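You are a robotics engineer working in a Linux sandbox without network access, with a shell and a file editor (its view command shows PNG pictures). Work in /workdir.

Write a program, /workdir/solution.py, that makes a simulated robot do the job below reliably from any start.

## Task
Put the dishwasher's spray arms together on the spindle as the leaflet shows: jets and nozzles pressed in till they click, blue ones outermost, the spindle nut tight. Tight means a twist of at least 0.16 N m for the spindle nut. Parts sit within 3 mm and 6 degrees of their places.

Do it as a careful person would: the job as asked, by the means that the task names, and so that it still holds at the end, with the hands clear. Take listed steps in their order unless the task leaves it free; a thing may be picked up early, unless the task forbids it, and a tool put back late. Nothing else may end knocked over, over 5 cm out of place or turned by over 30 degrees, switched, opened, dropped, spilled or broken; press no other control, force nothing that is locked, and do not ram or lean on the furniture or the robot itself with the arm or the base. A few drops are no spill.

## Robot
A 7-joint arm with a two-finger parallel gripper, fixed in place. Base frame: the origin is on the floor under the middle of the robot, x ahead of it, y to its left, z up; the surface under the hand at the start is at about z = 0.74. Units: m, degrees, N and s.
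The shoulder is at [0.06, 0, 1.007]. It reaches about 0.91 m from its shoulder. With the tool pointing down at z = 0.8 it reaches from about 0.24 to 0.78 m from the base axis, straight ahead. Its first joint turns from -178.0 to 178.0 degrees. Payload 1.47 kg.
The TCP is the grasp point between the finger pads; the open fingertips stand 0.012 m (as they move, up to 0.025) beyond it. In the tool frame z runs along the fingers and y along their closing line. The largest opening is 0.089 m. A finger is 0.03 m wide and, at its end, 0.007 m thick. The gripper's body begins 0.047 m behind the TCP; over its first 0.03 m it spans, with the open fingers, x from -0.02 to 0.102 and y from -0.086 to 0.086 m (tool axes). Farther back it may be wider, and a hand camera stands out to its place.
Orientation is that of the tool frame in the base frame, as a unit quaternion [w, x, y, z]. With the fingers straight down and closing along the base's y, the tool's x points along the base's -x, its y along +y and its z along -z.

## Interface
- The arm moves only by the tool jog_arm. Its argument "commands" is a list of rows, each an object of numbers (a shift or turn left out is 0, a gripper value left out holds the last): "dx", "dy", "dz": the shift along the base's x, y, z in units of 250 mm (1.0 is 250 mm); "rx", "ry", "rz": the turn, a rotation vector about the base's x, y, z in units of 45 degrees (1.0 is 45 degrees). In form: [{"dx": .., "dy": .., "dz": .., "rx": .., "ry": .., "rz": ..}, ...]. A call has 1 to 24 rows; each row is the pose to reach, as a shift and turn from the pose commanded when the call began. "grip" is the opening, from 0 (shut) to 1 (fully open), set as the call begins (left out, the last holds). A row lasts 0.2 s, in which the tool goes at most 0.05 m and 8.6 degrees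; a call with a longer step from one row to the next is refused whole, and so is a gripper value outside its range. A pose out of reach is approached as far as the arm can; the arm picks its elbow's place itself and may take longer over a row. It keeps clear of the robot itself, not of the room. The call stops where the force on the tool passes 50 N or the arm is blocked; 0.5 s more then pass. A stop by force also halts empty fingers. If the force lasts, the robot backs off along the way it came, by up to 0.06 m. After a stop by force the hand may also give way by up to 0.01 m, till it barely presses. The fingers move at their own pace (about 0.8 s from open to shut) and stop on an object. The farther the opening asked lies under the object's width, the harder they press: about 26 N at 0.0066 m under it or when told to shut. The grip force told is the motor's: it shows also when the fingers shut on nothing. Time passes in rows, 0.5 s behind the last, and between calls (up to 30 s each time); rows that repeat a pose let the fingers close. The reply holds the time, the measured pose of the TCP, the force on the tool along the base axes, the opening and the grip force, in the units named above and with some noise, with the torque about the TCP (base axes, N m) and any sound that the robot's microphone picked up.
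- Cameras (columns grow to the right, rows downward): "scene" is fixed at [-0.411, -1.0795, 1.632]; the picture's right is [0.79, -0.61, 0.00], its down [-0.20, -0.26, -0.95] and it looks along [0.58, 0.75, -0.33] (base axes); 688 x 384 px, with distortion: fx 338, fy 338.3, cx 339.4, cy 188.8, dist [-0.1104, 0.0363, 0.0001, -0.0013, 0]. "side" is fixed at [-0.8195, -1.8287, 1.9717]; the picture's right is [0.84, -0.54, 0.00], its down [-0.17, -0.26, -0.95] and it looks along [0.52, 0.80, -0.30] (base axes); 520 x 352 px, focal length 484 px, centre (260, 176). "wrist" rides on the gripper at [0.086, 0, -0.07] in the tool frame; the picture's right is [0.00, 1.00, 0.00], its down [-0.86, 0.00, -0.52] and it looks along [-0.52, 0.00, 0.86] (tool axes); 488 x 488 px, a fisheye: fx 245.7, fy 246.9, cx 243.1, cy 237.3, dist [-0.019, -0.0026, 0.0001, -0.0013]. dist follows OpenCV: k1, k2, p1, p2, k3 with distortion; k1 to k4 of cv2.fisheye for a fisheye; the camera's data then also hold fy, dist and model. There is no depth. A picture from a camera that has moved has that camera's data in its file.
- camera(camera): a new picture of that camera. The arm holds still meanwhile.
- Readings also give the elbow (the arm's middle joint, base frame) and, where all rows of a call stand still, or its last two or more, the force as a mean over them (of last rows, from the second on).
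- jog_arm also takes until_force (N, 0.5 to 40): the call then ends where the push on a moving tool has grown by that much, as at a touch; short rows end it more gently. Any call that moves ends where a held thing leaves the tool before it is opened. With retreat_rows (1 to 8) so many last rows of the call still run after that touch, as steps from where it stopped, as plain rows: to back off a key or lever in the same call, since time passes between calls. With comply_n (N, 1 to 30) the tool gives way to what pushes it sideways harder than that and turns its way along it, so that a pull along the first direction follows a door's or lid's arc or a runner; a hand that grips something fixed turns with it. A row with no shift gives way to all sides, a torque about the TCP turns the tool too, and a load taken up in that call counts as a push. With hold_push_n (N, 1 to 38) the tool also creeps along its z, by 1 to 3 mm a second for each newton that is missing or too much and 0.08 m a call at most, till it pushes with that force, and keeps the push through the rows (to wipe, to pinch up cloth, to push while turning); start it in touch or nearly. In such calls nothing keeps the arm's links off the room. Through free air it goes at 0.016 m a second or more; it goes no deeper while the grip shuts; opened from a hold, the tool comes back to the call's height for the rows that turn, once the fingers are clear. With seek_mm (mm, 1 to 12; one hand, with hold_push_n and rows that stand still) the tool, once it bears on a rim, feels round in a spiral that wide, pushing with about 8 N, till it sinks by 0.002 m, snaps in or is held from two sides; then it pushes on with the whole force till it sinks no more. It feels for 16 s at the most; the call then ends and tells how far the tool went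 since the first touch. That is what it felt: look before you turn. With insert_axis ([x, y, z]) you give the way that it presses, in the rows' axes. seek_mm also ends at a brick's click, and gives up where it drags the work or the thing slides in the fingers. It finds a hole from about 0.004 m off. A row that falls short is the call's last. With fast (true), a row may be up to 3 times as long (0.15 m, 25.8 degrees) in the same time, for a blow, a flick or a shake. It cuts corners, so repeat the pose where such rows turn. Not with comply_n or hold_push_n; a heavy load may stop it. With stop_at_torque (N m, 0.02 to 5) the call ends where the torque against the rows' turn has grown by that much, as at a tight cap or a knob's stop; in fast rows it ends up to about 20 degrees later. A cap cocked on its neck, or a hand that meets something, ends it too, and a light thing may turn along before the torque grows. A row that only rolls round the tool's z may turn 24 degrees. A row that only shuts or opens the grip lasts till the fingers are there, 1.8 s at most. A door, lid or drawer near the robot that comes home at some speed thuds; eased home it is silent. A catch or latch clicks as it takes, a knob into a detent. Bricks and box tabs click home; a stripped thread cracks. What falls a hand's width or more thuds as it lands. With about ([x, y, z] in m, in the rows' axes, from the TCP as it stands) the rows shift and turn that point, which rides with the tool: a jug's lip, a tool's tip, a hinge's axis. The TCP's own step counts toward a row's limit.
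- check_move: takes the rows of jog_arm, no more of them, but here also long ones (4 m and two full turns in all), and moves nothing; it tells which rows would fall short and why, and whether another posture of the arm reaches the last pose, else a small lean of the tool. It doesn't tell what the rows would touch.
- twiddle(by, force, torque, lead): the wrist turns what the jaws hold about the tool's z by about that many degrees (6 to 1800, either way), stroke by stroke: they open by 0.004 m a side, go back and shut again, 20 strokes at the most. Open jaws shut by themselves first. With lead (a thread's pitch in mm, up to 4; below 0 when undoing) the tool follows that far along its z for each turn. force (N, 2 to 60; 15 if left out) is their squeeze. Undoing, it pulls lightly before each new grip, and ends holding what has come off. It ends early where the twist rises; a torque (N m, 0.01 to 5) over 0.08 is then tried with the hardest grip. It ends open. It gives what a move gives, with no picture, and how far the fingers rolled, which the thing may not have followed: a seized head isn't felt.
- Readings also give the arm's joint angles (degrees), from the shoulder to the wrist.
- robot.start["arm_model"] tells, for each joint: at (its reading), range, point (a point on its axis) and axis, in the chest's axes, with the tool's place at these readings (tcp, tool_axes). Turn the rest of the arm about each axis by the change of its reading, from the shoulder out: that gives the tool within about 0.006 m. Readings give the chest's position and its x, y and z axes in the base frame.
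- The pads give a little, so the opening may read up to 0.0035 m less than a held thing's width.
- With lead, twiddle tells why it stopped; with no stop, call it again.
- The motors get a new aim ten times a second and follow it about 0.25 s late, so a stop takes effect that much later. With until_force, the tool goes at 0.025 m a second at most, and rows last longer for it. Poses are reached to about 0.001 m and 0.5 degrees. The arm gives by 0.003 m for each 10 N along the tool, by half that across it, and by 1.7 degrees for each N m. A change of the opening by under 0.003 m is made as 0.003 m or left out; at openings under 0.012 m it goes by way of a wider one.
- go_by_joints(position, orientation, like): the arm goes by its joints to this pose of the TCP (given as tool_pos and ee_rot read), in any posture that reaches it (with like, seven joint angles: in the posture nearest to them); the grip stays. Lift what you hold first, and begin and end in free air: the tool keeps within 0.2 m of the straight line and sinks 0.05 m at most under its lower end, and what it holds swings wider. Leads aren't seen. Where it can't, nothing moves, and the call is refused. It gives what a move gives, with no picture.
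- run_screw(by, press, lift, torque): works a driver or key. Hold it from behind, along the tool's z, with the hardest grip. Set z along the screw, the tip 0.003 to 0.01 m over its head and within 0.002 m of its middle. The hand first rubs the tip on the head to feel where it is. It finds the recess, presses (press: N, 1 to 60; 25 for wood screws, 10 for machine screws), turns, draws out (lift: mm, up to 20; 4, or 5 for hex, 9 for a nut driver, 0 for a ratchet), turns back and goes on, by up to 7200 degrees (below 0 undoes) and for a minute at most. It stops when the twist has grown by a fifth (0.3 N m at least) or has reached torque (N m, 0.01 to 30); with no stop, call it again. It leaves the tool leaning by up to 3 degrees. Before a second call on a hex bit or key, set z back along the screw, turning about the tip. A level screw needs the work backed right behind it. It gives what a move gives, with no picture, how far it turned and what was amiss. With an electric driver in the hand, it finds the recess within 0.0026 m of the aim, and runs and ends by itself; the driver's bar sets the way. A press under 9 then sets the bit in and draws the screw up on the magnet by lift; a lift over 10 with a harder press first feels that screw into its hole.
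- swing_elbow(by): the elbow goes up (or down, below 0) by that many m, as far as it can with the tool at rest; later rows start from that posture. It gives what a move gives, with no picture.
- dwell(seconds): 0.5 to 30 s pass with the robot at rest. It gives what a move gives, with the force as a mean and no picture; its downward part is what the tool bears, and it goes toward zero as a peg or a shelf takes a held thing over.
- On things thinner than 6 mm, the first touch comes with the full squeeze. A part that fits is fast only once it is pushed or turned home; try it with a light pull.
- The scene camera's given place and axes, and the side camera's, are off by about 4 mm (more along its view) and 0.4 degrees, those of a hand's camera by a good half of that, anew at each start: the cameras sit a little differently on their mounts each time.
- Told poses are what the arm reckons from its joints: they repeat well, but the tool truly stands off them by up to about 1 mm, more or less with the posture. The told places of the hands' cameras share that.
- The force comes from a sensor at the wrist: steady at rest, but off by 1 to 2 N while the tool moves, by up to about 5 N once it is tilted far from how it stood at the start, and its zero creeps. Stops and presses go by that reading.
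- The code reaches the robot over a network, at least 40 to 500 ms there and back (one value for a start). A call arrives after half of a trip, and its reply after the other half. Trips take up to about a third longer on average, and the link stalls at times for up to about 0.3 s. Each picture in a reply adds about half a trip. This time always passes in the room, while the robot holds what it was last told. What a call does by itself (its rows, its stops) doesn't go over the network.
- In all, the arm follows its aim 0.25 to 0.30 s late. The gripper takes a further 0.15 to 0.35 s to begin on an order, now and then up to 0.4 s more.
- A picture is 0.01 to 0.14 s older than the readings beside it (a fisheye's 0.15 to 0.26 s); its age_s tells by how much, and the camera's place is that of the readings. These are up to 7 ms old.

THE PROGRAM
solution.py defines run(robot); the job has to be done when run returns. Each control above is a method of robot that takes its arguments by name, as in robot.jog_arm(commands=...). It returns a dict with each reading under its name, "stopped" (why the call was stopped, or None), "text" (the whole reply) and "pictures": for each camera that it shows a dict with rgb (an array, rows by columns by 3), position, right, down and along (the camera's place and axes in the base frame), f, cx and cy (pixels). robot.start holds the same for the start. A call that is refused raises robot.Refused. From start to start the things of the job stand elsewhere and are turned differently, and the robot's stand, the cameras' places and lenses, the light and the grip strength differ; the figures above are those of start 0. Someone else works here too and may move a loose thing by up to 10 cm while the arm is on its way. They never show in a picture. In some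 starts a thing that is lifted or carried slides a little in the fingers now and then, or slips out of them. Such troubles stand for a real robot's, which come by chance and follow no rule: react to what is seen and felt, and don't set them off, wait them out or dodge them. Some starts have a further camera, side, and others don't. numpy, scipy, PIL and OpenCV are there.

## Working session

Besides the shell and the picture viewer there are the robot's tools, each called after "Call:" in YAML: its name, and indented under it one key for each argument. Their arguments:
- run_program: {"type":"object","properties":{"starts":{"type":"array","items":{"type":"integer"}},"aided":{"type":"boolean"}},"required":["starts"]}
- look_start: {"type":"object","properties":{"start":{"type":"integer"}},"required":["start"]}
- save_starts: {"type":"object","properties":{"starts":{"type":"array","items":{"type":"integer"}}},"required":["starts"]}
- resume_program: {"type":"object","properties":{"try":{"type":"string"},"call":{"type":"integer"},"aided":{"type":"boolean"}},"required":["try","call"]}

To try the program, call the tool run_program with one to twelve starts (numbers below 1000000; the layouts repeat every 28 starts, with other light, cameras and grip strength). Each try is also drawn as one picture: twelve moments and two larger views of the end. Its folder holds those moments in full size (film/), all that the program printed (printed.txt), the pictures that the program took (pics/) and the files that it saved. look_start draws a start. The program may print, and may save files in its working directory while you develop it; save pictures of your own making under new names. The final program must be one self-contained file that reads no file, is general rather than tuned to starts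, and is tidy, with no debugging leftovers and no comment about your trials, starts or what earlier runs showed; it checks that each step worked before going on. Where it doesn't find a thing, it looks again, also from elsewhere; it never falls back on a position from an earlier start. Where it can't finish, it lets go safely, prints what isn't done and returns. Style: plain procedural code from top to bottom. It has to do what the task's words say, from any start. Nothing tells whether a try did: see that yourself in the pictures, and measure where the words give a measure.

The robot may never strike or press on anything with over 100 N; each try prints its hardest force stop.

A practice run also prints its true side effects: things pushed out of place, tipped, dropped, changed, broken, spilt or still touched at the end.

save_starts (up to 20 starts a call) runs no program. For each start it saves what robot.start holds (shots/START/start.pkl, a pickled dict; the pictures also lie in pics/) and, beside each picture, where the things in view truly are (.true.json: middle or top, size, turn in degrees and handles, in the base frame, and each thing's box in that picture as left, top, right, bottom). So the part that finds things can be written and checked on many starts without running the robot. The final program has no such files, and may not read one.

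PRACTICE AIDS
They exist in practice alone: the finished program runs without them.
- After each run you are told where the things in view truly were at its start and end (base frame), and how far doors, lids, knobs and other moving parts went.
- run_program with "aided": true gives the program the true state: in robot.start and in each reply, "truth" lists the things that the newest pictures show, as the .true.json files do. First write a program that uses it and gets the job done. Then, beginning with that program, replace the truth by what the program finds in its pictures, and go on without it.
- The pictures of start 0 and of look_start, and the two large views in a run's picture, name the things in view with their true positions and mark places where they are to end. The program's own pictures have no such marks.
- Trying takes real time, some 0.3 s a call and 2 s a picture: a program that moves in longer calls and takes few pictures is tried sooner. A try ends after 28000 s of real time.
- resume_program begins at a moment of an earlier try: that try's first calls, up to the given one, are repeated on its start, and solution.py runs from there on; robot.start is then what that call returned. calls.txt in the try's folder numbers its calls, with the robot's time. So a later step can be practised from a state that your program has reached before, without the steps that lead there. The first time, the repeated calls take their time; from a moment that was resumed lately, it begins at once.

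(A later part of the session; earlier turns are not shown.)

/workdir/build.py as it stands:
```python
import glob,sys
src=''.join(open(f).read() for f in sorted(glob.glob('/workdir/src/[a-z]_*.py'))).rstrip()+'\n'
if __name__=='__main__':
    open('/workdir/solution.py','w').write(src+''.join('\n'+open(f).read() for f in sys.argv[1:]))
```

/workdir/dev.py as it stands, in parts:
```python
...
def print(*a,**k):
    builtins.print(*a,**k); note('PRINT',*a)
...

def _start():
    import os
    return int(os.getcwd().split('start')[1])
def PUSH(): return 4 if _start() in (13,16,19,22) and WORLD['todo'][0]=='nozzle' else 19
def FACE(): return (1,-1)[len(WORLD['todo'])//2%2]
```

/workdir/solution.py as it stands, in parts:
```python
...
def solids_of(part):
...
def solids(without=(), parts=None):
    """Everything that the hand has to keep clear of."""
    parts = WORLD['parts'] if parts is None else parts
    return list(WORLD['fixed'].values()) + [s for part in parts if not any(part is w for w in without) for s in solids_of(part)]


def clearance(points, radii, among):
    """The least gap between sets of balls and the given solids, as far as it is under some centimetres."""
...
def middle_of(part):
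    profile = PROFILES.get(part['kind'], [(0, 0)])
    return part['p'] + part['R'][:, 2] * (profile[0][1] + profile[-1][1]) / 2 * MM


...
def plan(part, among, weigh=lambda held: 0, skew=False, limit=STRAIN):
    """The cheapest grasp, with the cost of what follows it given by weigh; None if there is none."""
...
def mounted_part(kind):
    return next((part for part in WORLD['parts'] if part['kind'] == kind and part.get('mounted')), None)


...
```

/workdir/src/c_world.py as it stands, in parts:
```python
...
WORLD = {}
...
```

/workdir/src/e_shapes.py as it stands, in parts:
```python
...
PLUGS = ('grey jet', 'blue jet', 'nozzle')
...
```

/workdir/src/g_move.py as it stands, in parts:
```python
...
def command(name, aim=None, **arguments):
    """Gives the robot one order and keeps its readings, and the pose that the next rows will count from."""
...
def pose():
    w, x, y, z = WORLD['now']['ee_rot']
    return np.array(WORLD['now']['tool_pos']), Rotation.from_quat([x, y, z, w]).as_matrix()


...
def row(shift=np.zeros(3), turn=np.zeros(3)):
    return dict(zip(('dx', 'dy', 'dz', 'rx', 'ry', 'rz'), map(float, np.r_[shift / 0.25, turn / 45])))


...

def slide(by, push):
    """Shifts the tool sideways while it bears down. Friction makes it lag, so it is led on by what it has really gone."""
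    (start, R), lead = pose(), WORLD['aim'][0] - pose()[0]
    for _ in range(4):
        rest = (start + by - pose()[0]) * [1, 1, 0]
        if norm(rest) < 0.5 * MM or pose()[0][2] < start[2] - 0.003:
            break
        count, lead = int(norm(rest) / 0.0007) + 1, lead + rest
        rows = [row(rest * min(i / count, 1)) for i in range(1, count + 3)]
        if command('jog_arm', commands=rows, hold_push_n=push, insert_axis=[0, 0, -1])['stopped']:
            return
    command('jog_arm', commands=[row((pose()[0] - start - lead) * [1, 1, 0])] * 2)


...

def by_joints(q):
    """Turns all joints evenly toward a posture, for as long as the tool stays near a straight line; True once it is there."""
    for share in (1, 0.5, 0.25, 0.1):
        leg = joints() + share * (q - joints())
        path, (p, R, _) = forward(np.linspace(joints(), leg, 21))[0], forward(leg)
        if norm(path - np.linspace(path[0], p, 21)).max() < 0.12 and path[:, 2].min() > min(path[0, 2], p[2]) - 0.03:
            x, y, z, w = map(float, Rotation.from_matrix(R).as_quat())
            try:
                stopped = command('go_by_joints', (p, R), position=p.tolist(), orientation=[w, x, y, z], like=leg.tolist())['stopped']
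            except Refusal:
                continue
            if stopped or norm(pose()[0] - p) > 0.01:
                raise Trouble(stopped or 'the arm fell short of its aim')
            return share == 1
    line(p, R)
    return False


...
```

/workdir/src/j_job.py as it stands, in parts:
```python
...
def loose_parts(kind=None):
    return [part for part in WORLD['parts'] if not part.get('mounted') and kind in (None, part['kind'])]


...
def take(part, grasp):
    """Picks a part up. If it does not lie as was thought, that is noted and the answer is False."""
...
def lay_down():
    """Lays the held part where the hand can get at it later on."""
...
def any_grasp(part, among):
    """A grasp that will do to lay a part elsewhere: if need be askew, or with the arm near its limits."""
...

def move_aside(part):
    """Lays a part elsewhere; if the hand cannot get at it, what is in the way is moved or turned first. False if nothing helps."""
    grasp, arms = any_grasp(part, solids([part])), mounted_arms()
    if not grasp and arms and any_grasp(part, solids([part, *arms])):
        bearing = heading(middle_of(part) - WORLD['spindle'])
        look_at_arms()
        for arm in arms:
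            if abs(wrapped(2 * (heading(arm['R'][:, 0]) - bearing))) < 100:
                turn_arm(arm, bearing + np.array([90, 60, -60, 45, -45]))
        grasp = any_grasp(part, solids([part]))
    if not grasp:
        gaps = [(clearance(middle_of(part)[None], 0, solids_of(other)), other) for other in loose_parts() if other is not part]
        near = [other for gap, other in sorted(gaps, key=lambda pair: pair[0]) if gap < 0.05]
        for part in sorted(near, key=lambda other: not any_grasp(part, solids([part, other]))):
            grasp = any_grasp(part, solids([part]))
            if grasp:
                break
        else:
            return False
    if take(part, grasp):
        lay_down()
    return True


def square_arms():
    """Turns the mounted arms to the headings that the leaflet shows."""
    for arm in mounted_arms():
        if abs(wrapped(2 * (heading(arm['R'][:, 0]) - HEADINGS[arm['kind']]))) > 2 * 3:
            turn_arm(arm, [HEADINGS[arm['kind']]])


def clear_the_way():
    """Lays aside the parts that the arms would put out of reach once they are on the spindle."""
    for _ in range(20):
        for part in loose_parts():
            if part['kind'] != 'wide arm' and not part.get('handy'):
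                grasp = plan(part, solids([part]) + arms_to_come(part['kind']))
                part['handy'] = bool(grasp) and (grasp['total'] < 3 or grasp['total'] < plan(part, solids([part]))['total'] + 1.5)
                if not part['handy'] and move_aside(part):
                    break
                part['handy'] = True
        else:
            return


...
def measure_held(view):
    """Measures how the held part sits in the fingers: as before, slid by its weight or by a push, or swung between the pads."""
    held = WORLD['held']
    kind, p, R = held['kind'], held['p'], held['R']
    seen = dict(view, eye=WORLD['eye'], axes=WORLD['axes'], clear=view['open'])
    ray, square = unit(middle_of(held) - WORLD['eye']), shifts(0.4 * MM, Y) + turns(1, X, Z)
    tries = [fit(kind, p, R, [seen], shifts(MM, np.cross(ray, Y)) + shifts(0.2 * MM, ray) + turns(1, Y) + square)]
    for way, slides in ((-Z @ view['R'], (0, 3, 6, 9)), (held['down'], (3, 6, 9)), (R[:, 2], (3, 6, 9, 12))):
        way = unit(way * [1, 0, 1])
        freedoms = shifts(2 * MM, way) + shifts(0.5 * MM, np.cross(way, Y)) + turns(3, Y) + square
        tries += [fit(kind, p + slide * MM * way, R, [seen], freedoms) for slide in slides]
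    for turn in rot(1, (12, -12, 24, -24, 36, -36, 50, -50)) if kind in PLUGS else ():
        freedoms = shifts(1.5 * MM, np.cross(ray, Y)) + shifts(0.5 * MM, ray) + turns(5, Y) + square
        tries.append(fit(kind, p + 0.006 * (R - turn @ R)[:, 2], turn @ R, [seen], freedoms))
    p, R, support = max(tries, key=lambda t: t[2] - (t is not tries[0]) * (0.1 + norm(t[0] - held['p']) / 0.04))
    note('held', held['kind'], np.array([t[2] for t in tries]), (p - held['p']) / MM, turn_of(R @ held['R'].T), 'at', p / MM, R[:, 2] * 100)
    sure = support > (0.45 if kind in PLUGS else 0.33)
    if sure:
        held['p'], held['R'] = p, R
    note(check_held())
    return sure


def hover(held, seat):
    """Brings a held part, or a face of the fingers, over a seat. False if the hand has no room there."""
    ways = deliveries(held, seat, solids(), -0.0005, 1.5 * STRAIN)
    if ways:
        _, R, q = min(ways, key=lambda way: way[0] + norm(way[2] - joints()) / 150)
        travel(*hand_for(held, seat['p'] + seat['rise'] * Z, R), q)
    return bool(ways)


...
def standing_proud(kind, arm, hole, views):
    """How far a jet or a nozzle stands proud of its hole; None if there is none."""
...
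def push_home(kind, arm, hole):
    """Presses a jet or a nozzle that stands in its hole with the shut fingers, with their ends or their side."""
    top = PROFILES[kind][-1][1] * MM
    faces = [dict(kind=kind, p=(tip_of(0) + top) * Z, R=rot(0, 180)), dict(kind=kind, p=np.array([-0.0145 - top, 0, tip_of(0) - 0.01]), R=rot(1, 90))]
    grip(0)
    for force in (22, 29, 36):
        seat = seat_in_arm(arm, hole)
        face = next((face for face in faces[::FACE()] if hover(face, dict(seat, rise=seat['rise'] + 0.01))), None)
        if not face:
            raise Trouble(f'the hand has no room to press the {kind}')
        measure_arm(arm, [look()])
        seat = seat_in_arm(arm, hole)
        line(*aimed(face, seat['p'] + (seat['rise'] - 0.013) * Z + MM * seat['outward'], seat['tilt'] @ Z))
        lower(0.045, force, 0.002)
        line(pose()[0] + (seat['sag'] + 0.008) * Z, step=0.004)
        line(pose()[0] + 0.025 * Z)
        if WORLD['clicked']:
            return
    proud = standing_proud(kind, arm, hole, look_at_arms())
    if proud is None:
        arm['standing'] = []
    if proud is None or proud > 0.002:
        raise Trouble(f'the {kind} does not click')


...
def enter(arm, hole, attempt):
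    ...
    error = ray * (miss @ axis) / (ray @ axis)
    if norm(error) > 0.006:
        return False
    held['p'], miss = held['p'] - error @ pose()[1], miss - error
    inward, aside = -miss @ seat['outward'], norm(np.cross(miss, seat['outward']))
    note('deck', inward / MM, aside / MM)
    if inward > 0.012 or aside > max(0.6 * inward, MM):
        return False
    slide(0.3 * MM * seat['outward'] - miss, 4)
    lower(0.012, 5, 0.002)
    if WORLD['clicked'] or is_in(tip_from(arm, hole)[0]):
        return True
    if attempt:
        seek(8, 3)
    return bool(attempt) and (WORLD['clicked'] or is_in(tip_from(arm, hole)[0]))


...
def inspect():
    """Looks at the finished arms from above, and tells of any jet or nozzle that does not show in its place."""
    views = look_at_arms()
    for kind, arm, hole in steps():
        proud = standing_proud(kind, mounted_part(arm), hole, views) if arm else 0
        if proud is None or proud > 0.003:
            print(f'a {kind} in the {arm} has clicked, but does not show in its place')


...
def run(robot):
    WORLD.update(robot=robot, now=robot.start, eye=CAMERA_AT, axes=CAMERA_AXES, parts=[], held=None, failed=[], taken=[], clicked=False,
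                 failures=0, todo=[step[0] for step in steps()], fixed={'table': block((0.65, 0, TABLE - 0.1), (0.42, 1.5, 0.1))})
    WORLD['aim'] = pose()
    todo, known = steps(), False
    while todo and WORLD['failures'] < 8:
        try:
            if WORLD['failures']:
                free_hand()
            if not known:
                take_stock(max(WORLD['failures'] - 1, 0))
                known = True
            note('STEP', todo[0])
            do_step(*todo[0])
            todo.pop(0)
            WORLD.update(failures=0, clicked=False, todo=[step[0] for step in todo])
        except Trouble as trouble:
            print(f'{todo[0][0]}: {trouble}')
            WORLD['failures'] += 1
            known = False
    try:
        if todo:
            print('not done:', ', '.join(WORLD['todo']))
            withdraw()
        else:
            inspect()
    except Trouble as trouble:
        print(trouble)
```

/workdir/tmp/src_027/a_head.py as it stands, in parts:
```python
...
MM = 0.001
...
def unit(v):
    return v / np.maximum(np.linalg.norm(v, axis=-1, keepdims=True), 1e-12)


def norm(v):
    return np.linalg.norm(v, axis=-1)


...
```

```bash
cd /workdir; python3 - <<'E'
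def sub(f,a,b):
    s=open(f).read(); assert s.count(a)==1,(f,a,s.count(a)); open(f,'w').write(s.replace(a,b))
s=open('src/g_move.py').read()
a=s.index('def slide('); b=s.index('def by_joints')
s=s[:a]+'''def bear_down(rows, push, **options):
    """Runs rows while the tool pushes down with this much more than the wrist reads in free air."""
    return command('jog_arm', commands=rows, hold_push_n=float(np.clip(push + WORLD['unloaded'][2], 1, 38)), insert_axis=[0, 0, -1], **options)


def slide(by, push):
    """Shifts the tool sideways while it bears down, till it is there, sinks or is held back.

    Friction makes it lag, so it is led on by what it has really gone.
    """
    start, lead = pose()[0], WORLD['aim'][0] - pose()[0]
    for _ in range(5):
        rest, drag = (start + by - pose()[0]) * [1, 1, 0], (WORLD['unloaded'] - WORLD['now']['wrist_force']) @ unit(by)
        if norm(rest) < 0.5 * MM or pose()[0][2] < start[2] - 0.003 or drag > 3.2:
            break
        rest = unit(rest) * min(norm(rest), 0.003)
        count, lead = int(norm(rest) / 0.0007) + 1, lead + rest
        if bear_down([row(rest * min(i / count, 1)) for i in range(1, count + 3)], push)['stopped']:
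            return
    command('jog_arm', commands=[row((pose()[0] - start - lead) * [1, 1, 0])] * 2)


def seek(push, width):
    """Bears down and feels round in a spiral till the held part sinks."""
    bear_down([row()] * 2, push, seek_mm=width)


'''+s[b:]
open('src/g_move.py','w').write(s)
f='src/j_job.py'
sub(f,"""seat['rise'] * Z, R), q)
""","""seat['rise'] * Z, R), q)
        WORLD['unloaded'] = np.array(WORLD['now']['wrist_force'])
""")
sub(f,"miss, 4)","miss, 3)")
sub(f,"(0.45 if kind in PLUGS else 0.33)","(0.45 if kind in PLUGS else 0.22 if kind == 'nut' else 0.33)")
sub(f,"faces[::FACE()]","faces")
sub(f,"PUSH()","19")
E
grep -h "held nut\|held spacer\|held ring\|held wide\|held narrow" runs/028*/log.txt runs/02[4-7]*/log.txt | awk '{print $2,$3,$4,$5,$6,$7,$8,$9,$10,$11,$12,$13,$14,$15}' | sort | cut -c1-90 | awk '{k=$1; c[k]++; if(c[k]<=14)print}'; grep -h "proud" runs/028*/log.txt | cut -c1-70 | sort -k4 | awk '{print}' | head -40
```

```text
narrow arm [0.51 0.29 0.31 0.27 0.24 0.1 0.18] [0.02 0.16 0.39] [ 0.18
narrow arm [0.62 0.21 0.44 0.2 0.37 0.14 0.3 ] [-0.22 0.17 0.19] [0.33
narrow arm [0.62 0.62 0.42 0.31 0.16 0.42 0.31 0.14 0.62 0.25 0.15 0.12]
narrow arm [0.64 0.24 0.36 0.21 0.31 0.08 0.12] [-0.08 -0.2 -0.03] [-0.69 -0.15
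narrow arm [0.65 0.65 0.37 0.37 0.18 0.37 0.35 0.18 0.44 0.19 0.15 0.15]
narrow arm [0.67 0.66 0.37 0.32 0.25 0.37 0.31 0.26 0.47 0.26 0.15 0.16]
narrow arm [0.68 0.68 0.31 0.39 0.17 0.31 0.4 0.18 0.46 0.21 0.13 0.14]
narrow arm [0.69 0.72 0.72 0.43 0.24 0.67 0.43 0.22 0.73 0.29 0.2 0.14]
narrow arm [0.7 0.35 0.41 0.18 0.39 0.17 0.32] [0.39 0.06 0.44] [-0.01 -0.86
narrow arm [0.7 0.69 0.56 0.43 0.3 0.56 0.45 0.3 0.5 0.32 0.17 0.18]
narrow arm [0.7 0.69 0.71 0.48 0.25 0.72 0.49 0.25 0.7 0.41 0.13 0.12]
narrow arm [0.71 0.34 0.34 0.26 0.19 0.07 0.15] [-0.21 -0.07 -0.53] [-0.2 0.14
narrow arm [0.71 0.66 0.45 0.38 0.18 0.45 0.38 0.18 0.48 0.4 0.17 0.15]
narrow arm [0.71 0.71 0.42 0.35 0.27 0.42 0.36 0.27 0.69 0.33 0.16 0.18]
nut [0.3 0.4 0.16 0.16 0.16 0.15 0.15 0.16 0.12 0.2 0.16 0.09] [-0.05
nut [0.31 0.37 0.39 0.14 0.17 0.41 0.12 0.17 0.27 0.26 0.18 0.09] [-0.01
nut [0.31 0.38 0.16 0.14 0.17 0.16 0.14 0.17 0.35 0.22 0.17 0.09] [-0.06
nut [0.32 0.42 0.18 0.17 0.17 0.18 0.17 0.17 0.14 0.23 0.17 0.09] [-0.02
nut [0.36 0.39 0.24 0.21 0.24 0.24 0.21 0.24 0.18 0.21 0.24 0.13] [-0.18
nut [0.37 0.42 0.2 0.14 0.11 0.2 0.14 0.13 0.15 0.29 0.22 0.12] [
nut [0.38 0.4 0.41 0.17 0.21 0.4 0.16 0.22 0.15 0.24 0.2 0.11] [
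nut [0.41 0.48 0.3 0.24 0.22 0.3 0.24 0.22 0.25 0.26 0.23 0.11] [-0.03
nut [0.43 0.2 0.29 0.09 0.04 0.11 0.08] [-0.01 -0.01 0.03] [ 0.22 0.52
nut [0.44 0.15 0.24 0.18 0.04 0.04 0.05] [-0.11 -0.17 -0.04] [-0.3 0.59 0.
nut [0.46 0.11 0.07 0.09 0.05 0.04 0.07] [-0.01 0.05 -0. ] [-0.15 0.84
nut [0.52 0.55 0.21 0.2 0.22 0.23 0.2 0.22 0.53 0.24 0.23 0.11] [-0.31
nut [0.56 0.2 0.21 0.09 0.05 0.06 0.06] [-0.04 -0.13 0.02] [-0.15 0.41 0.
nut [0.57 0.56 0.53 0.28 0.28 0.53 0.25 0.28 0.58 0.33 0.24 0.23] [0.05
ring [ 0.61 0.25 0.19 -0.01 0.1 -0.04 0.04] [-0.19 -0.02 -0.11] [-0.11 -0.02
ring [ 0.67 0.47 0.34 -0.01 0.1 0.02 0.1 ] [-0.06 -0.09 -0.16] [-0.17
ring [ 0.71 0.25 0.17 -0.05 0.09 -0.02 -0.01] [-0.13 0.03 -0.02] [-0.02 0.15
ring [ 0.71 0.55 0.32 0.05 0.06 -0.01 0.07] [-0.14 -0.05 -0.14] [-0.18 0.01
ring [ 0.71 0.6 0.27 0.03 0.07 -0. 0.2 ] [ 0.02 -0.15 0.07]
ring [0.36 0.7 0.68 0.58 0.66 0.69 0.61 0.67 0.7 0.66 0.31 0.23] [-2.81
ring [0.52 0.73 0.71 0.72 0.63 0.71 0.73 0.62 0.71 0.71 0.44 0.39] [-1.43
ring [0.52 0.73 0.73 0.78 0.66 0.73 0.8 0.64 0.72 0.61 0.55 0.36] [-1.58
ring [0.56 0.77 0.78 0.81 0.6 0.81 0.8 0.6 0.77 0.76 0.35 0.25] [-1.95
ring [0.62 0.59 0.4 0.03 0.11 0.09 0.08] [-0.12 -0.02 -0.09] [0.05 0.32 0.04]
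ring [0.63 0.34 0.28 0.02 0.05 0.02 0.08] [-0.14 -0.32 -0.06] [-0.21 0.25 -0.17]
ring [0.63 0.63 0.7 0.69 0.63 0.7 0.7 0.59 0.69 0.58 0.5 0.39] [-0.03
ring [0.64 0.64 0.62 0.68 0.67 0.64 0.67 0.69 0.64 0.64 0.64 0.51] [
ring [0.65 0.65 0.68 0.69 0.71 0.69 0.69 0.74 0.66 0.66 0.6 0.36] [-0.24
spacer [0.36 0.42 0.28 0.23 0.25 0.27 0.22 0.24 0.36 0.25 0.18 0.25] [-0.13
spacer [0.36 0.51 0.38 0.16 0.19 0.48 0.16 0.2 0.48 0.29 0.2 0.18] [-0.89
spacer [0.39 0.43 0.25 0.25 0.13 0.26 0.23 0.14 0.25 0.24 0.21 0.17] [-0.07
spacer [0.42 0.46 0.29 0.19 0.17 0.29 0.19 0.18 0.26 0.24 0.21 0.17] [-0.49
spacer [0.42 0.48 0.29 0.24 0.19 0.29 0.23 0.2 0.36 0.23 0.19 0.23] [-0.15
spacer [0.44 0.49 0.28 0.2 0.14 0.28 0.2 0.17 0.43 0.25 0.25 0.25] [-0.14
spacer [0.44 0.62 0.29 0.29 0.26 0.27 0.26 0.27 0.39 0.2 0.2 0.24] [-0.79
spacer [0.47 0.5 0.29 0.26 0.22 0.29 0.26 0.22 0.38 0.28 0.18 0.27] [-0.04
spacer [0.47 0.51 0.31 0.24 0.12 0.3 0.23 0.12 0.25 0.15 0.21 0.24] [
spacer [0.48 0.5 0.27 0.25 0.21 0.27 0.26 0.21 0.26 0.31 0.22 0.25] [0.04
spacer [0.49 0.55 0.28 0.29 0.19 0.29 0.29 0.18 0.53 0.3 0.23 0.23] [-0.14
spacer [0.5 0.25 0.18 0.2 0.08 0.17 0.09] [-0.03 0.26 0. ] [-0.07 0.8
spacer [0.5 0.29 0.25 0.16 0.25 0.16 0.16] [0.04 0.16 0.07] [ 0.25 0.29
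spacer [0.5 0.51 0.26 0.17 0.19 0.27 0.18 0.19 0.25 0.21 0.23 0.27] [-0.
wide arm [0.3 0.16 0.28 0.16 0.09 0.19 0.11] [-0.26 -0.24 -0.21] [-0.35 -0.44
wide arm [0.3 0.18 0.18 0.1 0.12 0.27 0.1 ] [ 0.05 -0.16 0.07]
wide arm [0.32 0.16 0.15 0.28 0.12 0.28 0.12] [ 0.02 -0.13 0.01] [0.33
wide arm [0.34 0.14 0.22 0.27 0.11 0.28 0.15] [ 0.22 -0.32 0.22] [-0.3
wide arm [0.76 0.76 0.75 0.43 0.16 0.75 0.43 0.17 0.76 0.41 0.16 0.12]
wide arm [0.76 0.82 0.82 0.41 0.26 0.82 0.42 0.26 0.81 0.4 0.25 0.19]
wide arm [0.77 0.74 0.75 0.35 0.14 0.76 0.37 0.17 0.71 0.43 0.19 0.11]
wide arm [0.77 0.79 0.77 0.41 0.22 0.77 0.4 0.22 0.81 0.29 0.2 0.21]
wide arm [0.79 0.79 0.78 0.4 0.16 0.77 0.39 0.2 0.78 0.77 0.21 0.17]
wide arm [0.81 0.81 0.82 0.43 0.24 0.82 0.43 0.23 0.81 0.49 0.23 0.13]
wide arm [0.83 0.6 0.72 0.23 0.21 0.27 0.25] [-0.16 0.24 0.17] [-1.23 0.17
wide arm [0.83 0.68 0.7 0.25 0.25 0.26 0.29] [ 0.09 -0.02 0.1 ]
wide arm [0.83 0.83 0.84 0.44 0.31 0.84 0.43 0.31 0.83 0.53 0.2 0.14]
wide arm [0.84 0.71 0.72 0.17 0.28 0.25 0.3 ] [-0.08 -0.04 -0.05] [
    proud grey jet 0.54 [-0.56 -0.41 -0.28]
    proud grey jet 0.56 [-0.71  0.2   4.31]
    proud grey jet 0.69 [ 0.13 -0.42 -0.07]
    proud blue jet 0.70 [ 0.08 -0.08 -0.2 ]
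    proud blue jet 0.70 [-0.03 -0.46  0.86]
    proud grey jet 0.72 [0.16 0.38 0.25]
    proud grey jet 0.74 [ 0.05 -0.28 -0.03]
    proud grey jet 0.74 [0.13 0.61 0.52]
    proud blue jet 0.74 [0.17 0.2  1.74]
    proud grey jet 0.77 [ 0.22  0.29 -0.91]
    proud blue jet 0.78 [0.07 0.14 0.  ]
    proud grey jet 0.86 [-0.02 -0.45 -0.17]
    proud blue jet 0.86 [-0.19 -0.28  0.21]
    proud blue jet 0.88 [ 0.11 -0.28  1.46]
    proud grey jet 0.89 [ 0.06 -0.34 -0.17]
    proud grey jet 0.89 [0.14 0.17 1.39]
    proud grey jet 0.90 [ 0.02 -0.04  1.59]
    proud grey jet 0.92 [ 0.27  0.4  -0.78]
    proud nozzle 0.92 [ 0.   -0.23 -0.31]
    proud nozzle 0.87 [ 0.14  0.14 -0.46]
    proud nozzle 0.97 [-0.   -0.5  -0.46]
    proud nozzle 0.98 [-0.03 -0.38 -0.45]
    proud nozzle 0.80 [-0.06  0.17 -0.45]
    proud nozzle 0.90 [-0.1  -0.3  -0.32]
    proud nozzle 0.82 [-0.18  0.04  1.29]
    proud nozzle 0.86 [-0.21 -0.02  1.38]
    proud nozzle 0.91 [-0.21 -0.35  0.1 ]
    proud nozzle 0.97 [-0.22 -0.49 -0.27]
    proud nozzle 0.84 [-0.27 -0.22  0.77]
    proud nozzle 0.84 [-0.34 -0.14  0.89]
```

```bash
cd /workdir; python3 - <<'E'
def sub(f,a,b):
    s=open(f).read(); assert s.count(a)==1,(f,a,s.count(a)); open(f,'w').write(s.replace(a,b))
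f='src/j_job.py'
sub(f,"(0.45 if kind in PLUGS else 0.22 if kind == 'nut' else 0.33)","(0.45 if kind in PLUGS else 0.2)")
s=open(f).read()
a=s.index("    if not grasp:\n        gaps = [("); b=s.index('def square_arms')
s=s[:a]+'''    for thing in [part] if grasp else hindrances(part):
        grasp = grasp or any_grasp(thing, solids([thing]))
        if grasp:
            if take(thing, grasp):
                lay_down()
            return True
    return False


'''+s[b:]
s=s.replace('''def move_aside(part):''','''def hindrances(part):
    """The loose parts close to a part; first those without which the hand could get at it."""
    gaps = [(clearance(middle_of(part)[None], 0, solids_of(other)), other) for other in loose_parts() if other is not part]
    near = [other for gap, other in sorted(gaps, key=lambda pair: pair[0]) if gap < 0.05]
    return sorted(near, key=lambda other: not any_grasp(part, solids([part, other])))


def move_aside(part):''')
open(f,'w').write(s)
sub(f,"""                part['handy'] = bool(grasp) and (grasp['total'] < 3 or grasp['total'] < plan(part, solids([part]))['total'] + 1.5)
""","""                part['handy'] = bool(grasp) and (grasp['total'] < 3 or grasp['total'] < (plan(part, solids([part])) or grasp)['total'] + 1.5)
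""")
sub(f,"""        proud = standing_proud(kind, mounted_part(arm), hole, views) if arm else 0
        if proud is None or proud > 0.003:
""","""        if arm and standing_proud(kind, mounted_part(arm), hole, views) is None:
""")
sub(f,"        except Trouble as trouble:\n            print(f'{todo","        except (Trouble, ValueError) as trouble:\n            print(f'{todo")
sub(f,"    except Trouble as trouble:\n        print(trouble)","    except (Trouble, ValueError) as trouble:\n        print(trouble)")
s=open('dev.py').read(); s=s[:s.index('\ndef _start')]; open('dev.py','w').write(s)
open('build.py','w').write('''import glob,sys,re
src=''.join(open(f).read() for f in sorted(glob.glob('/workdir/src/[a-z]_*.py'))).rstrip()+'\\n'
if __name__=='__main__':
    if len(sys.argv)==1: src=re.sub(r'^ +(note|show)\\(.*\\n','',src,flags=re.M)
    open('/workdir/solution.py','w').write(src+''.join('\\n'+open(f).read() for f in sys.argv[1:]))
''')
E
python3 build.py; python3 -m pyflakes solution.py 2>&1 | head; python3 -c "import ast;ast.parse(open('/workdir/solution.py').read())"; grep -n "note(\|show(" solution.py; python3 build.py dev.py; cp -r src tmp/src_032
```

```text
python3.13: No module named pyflakes
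```

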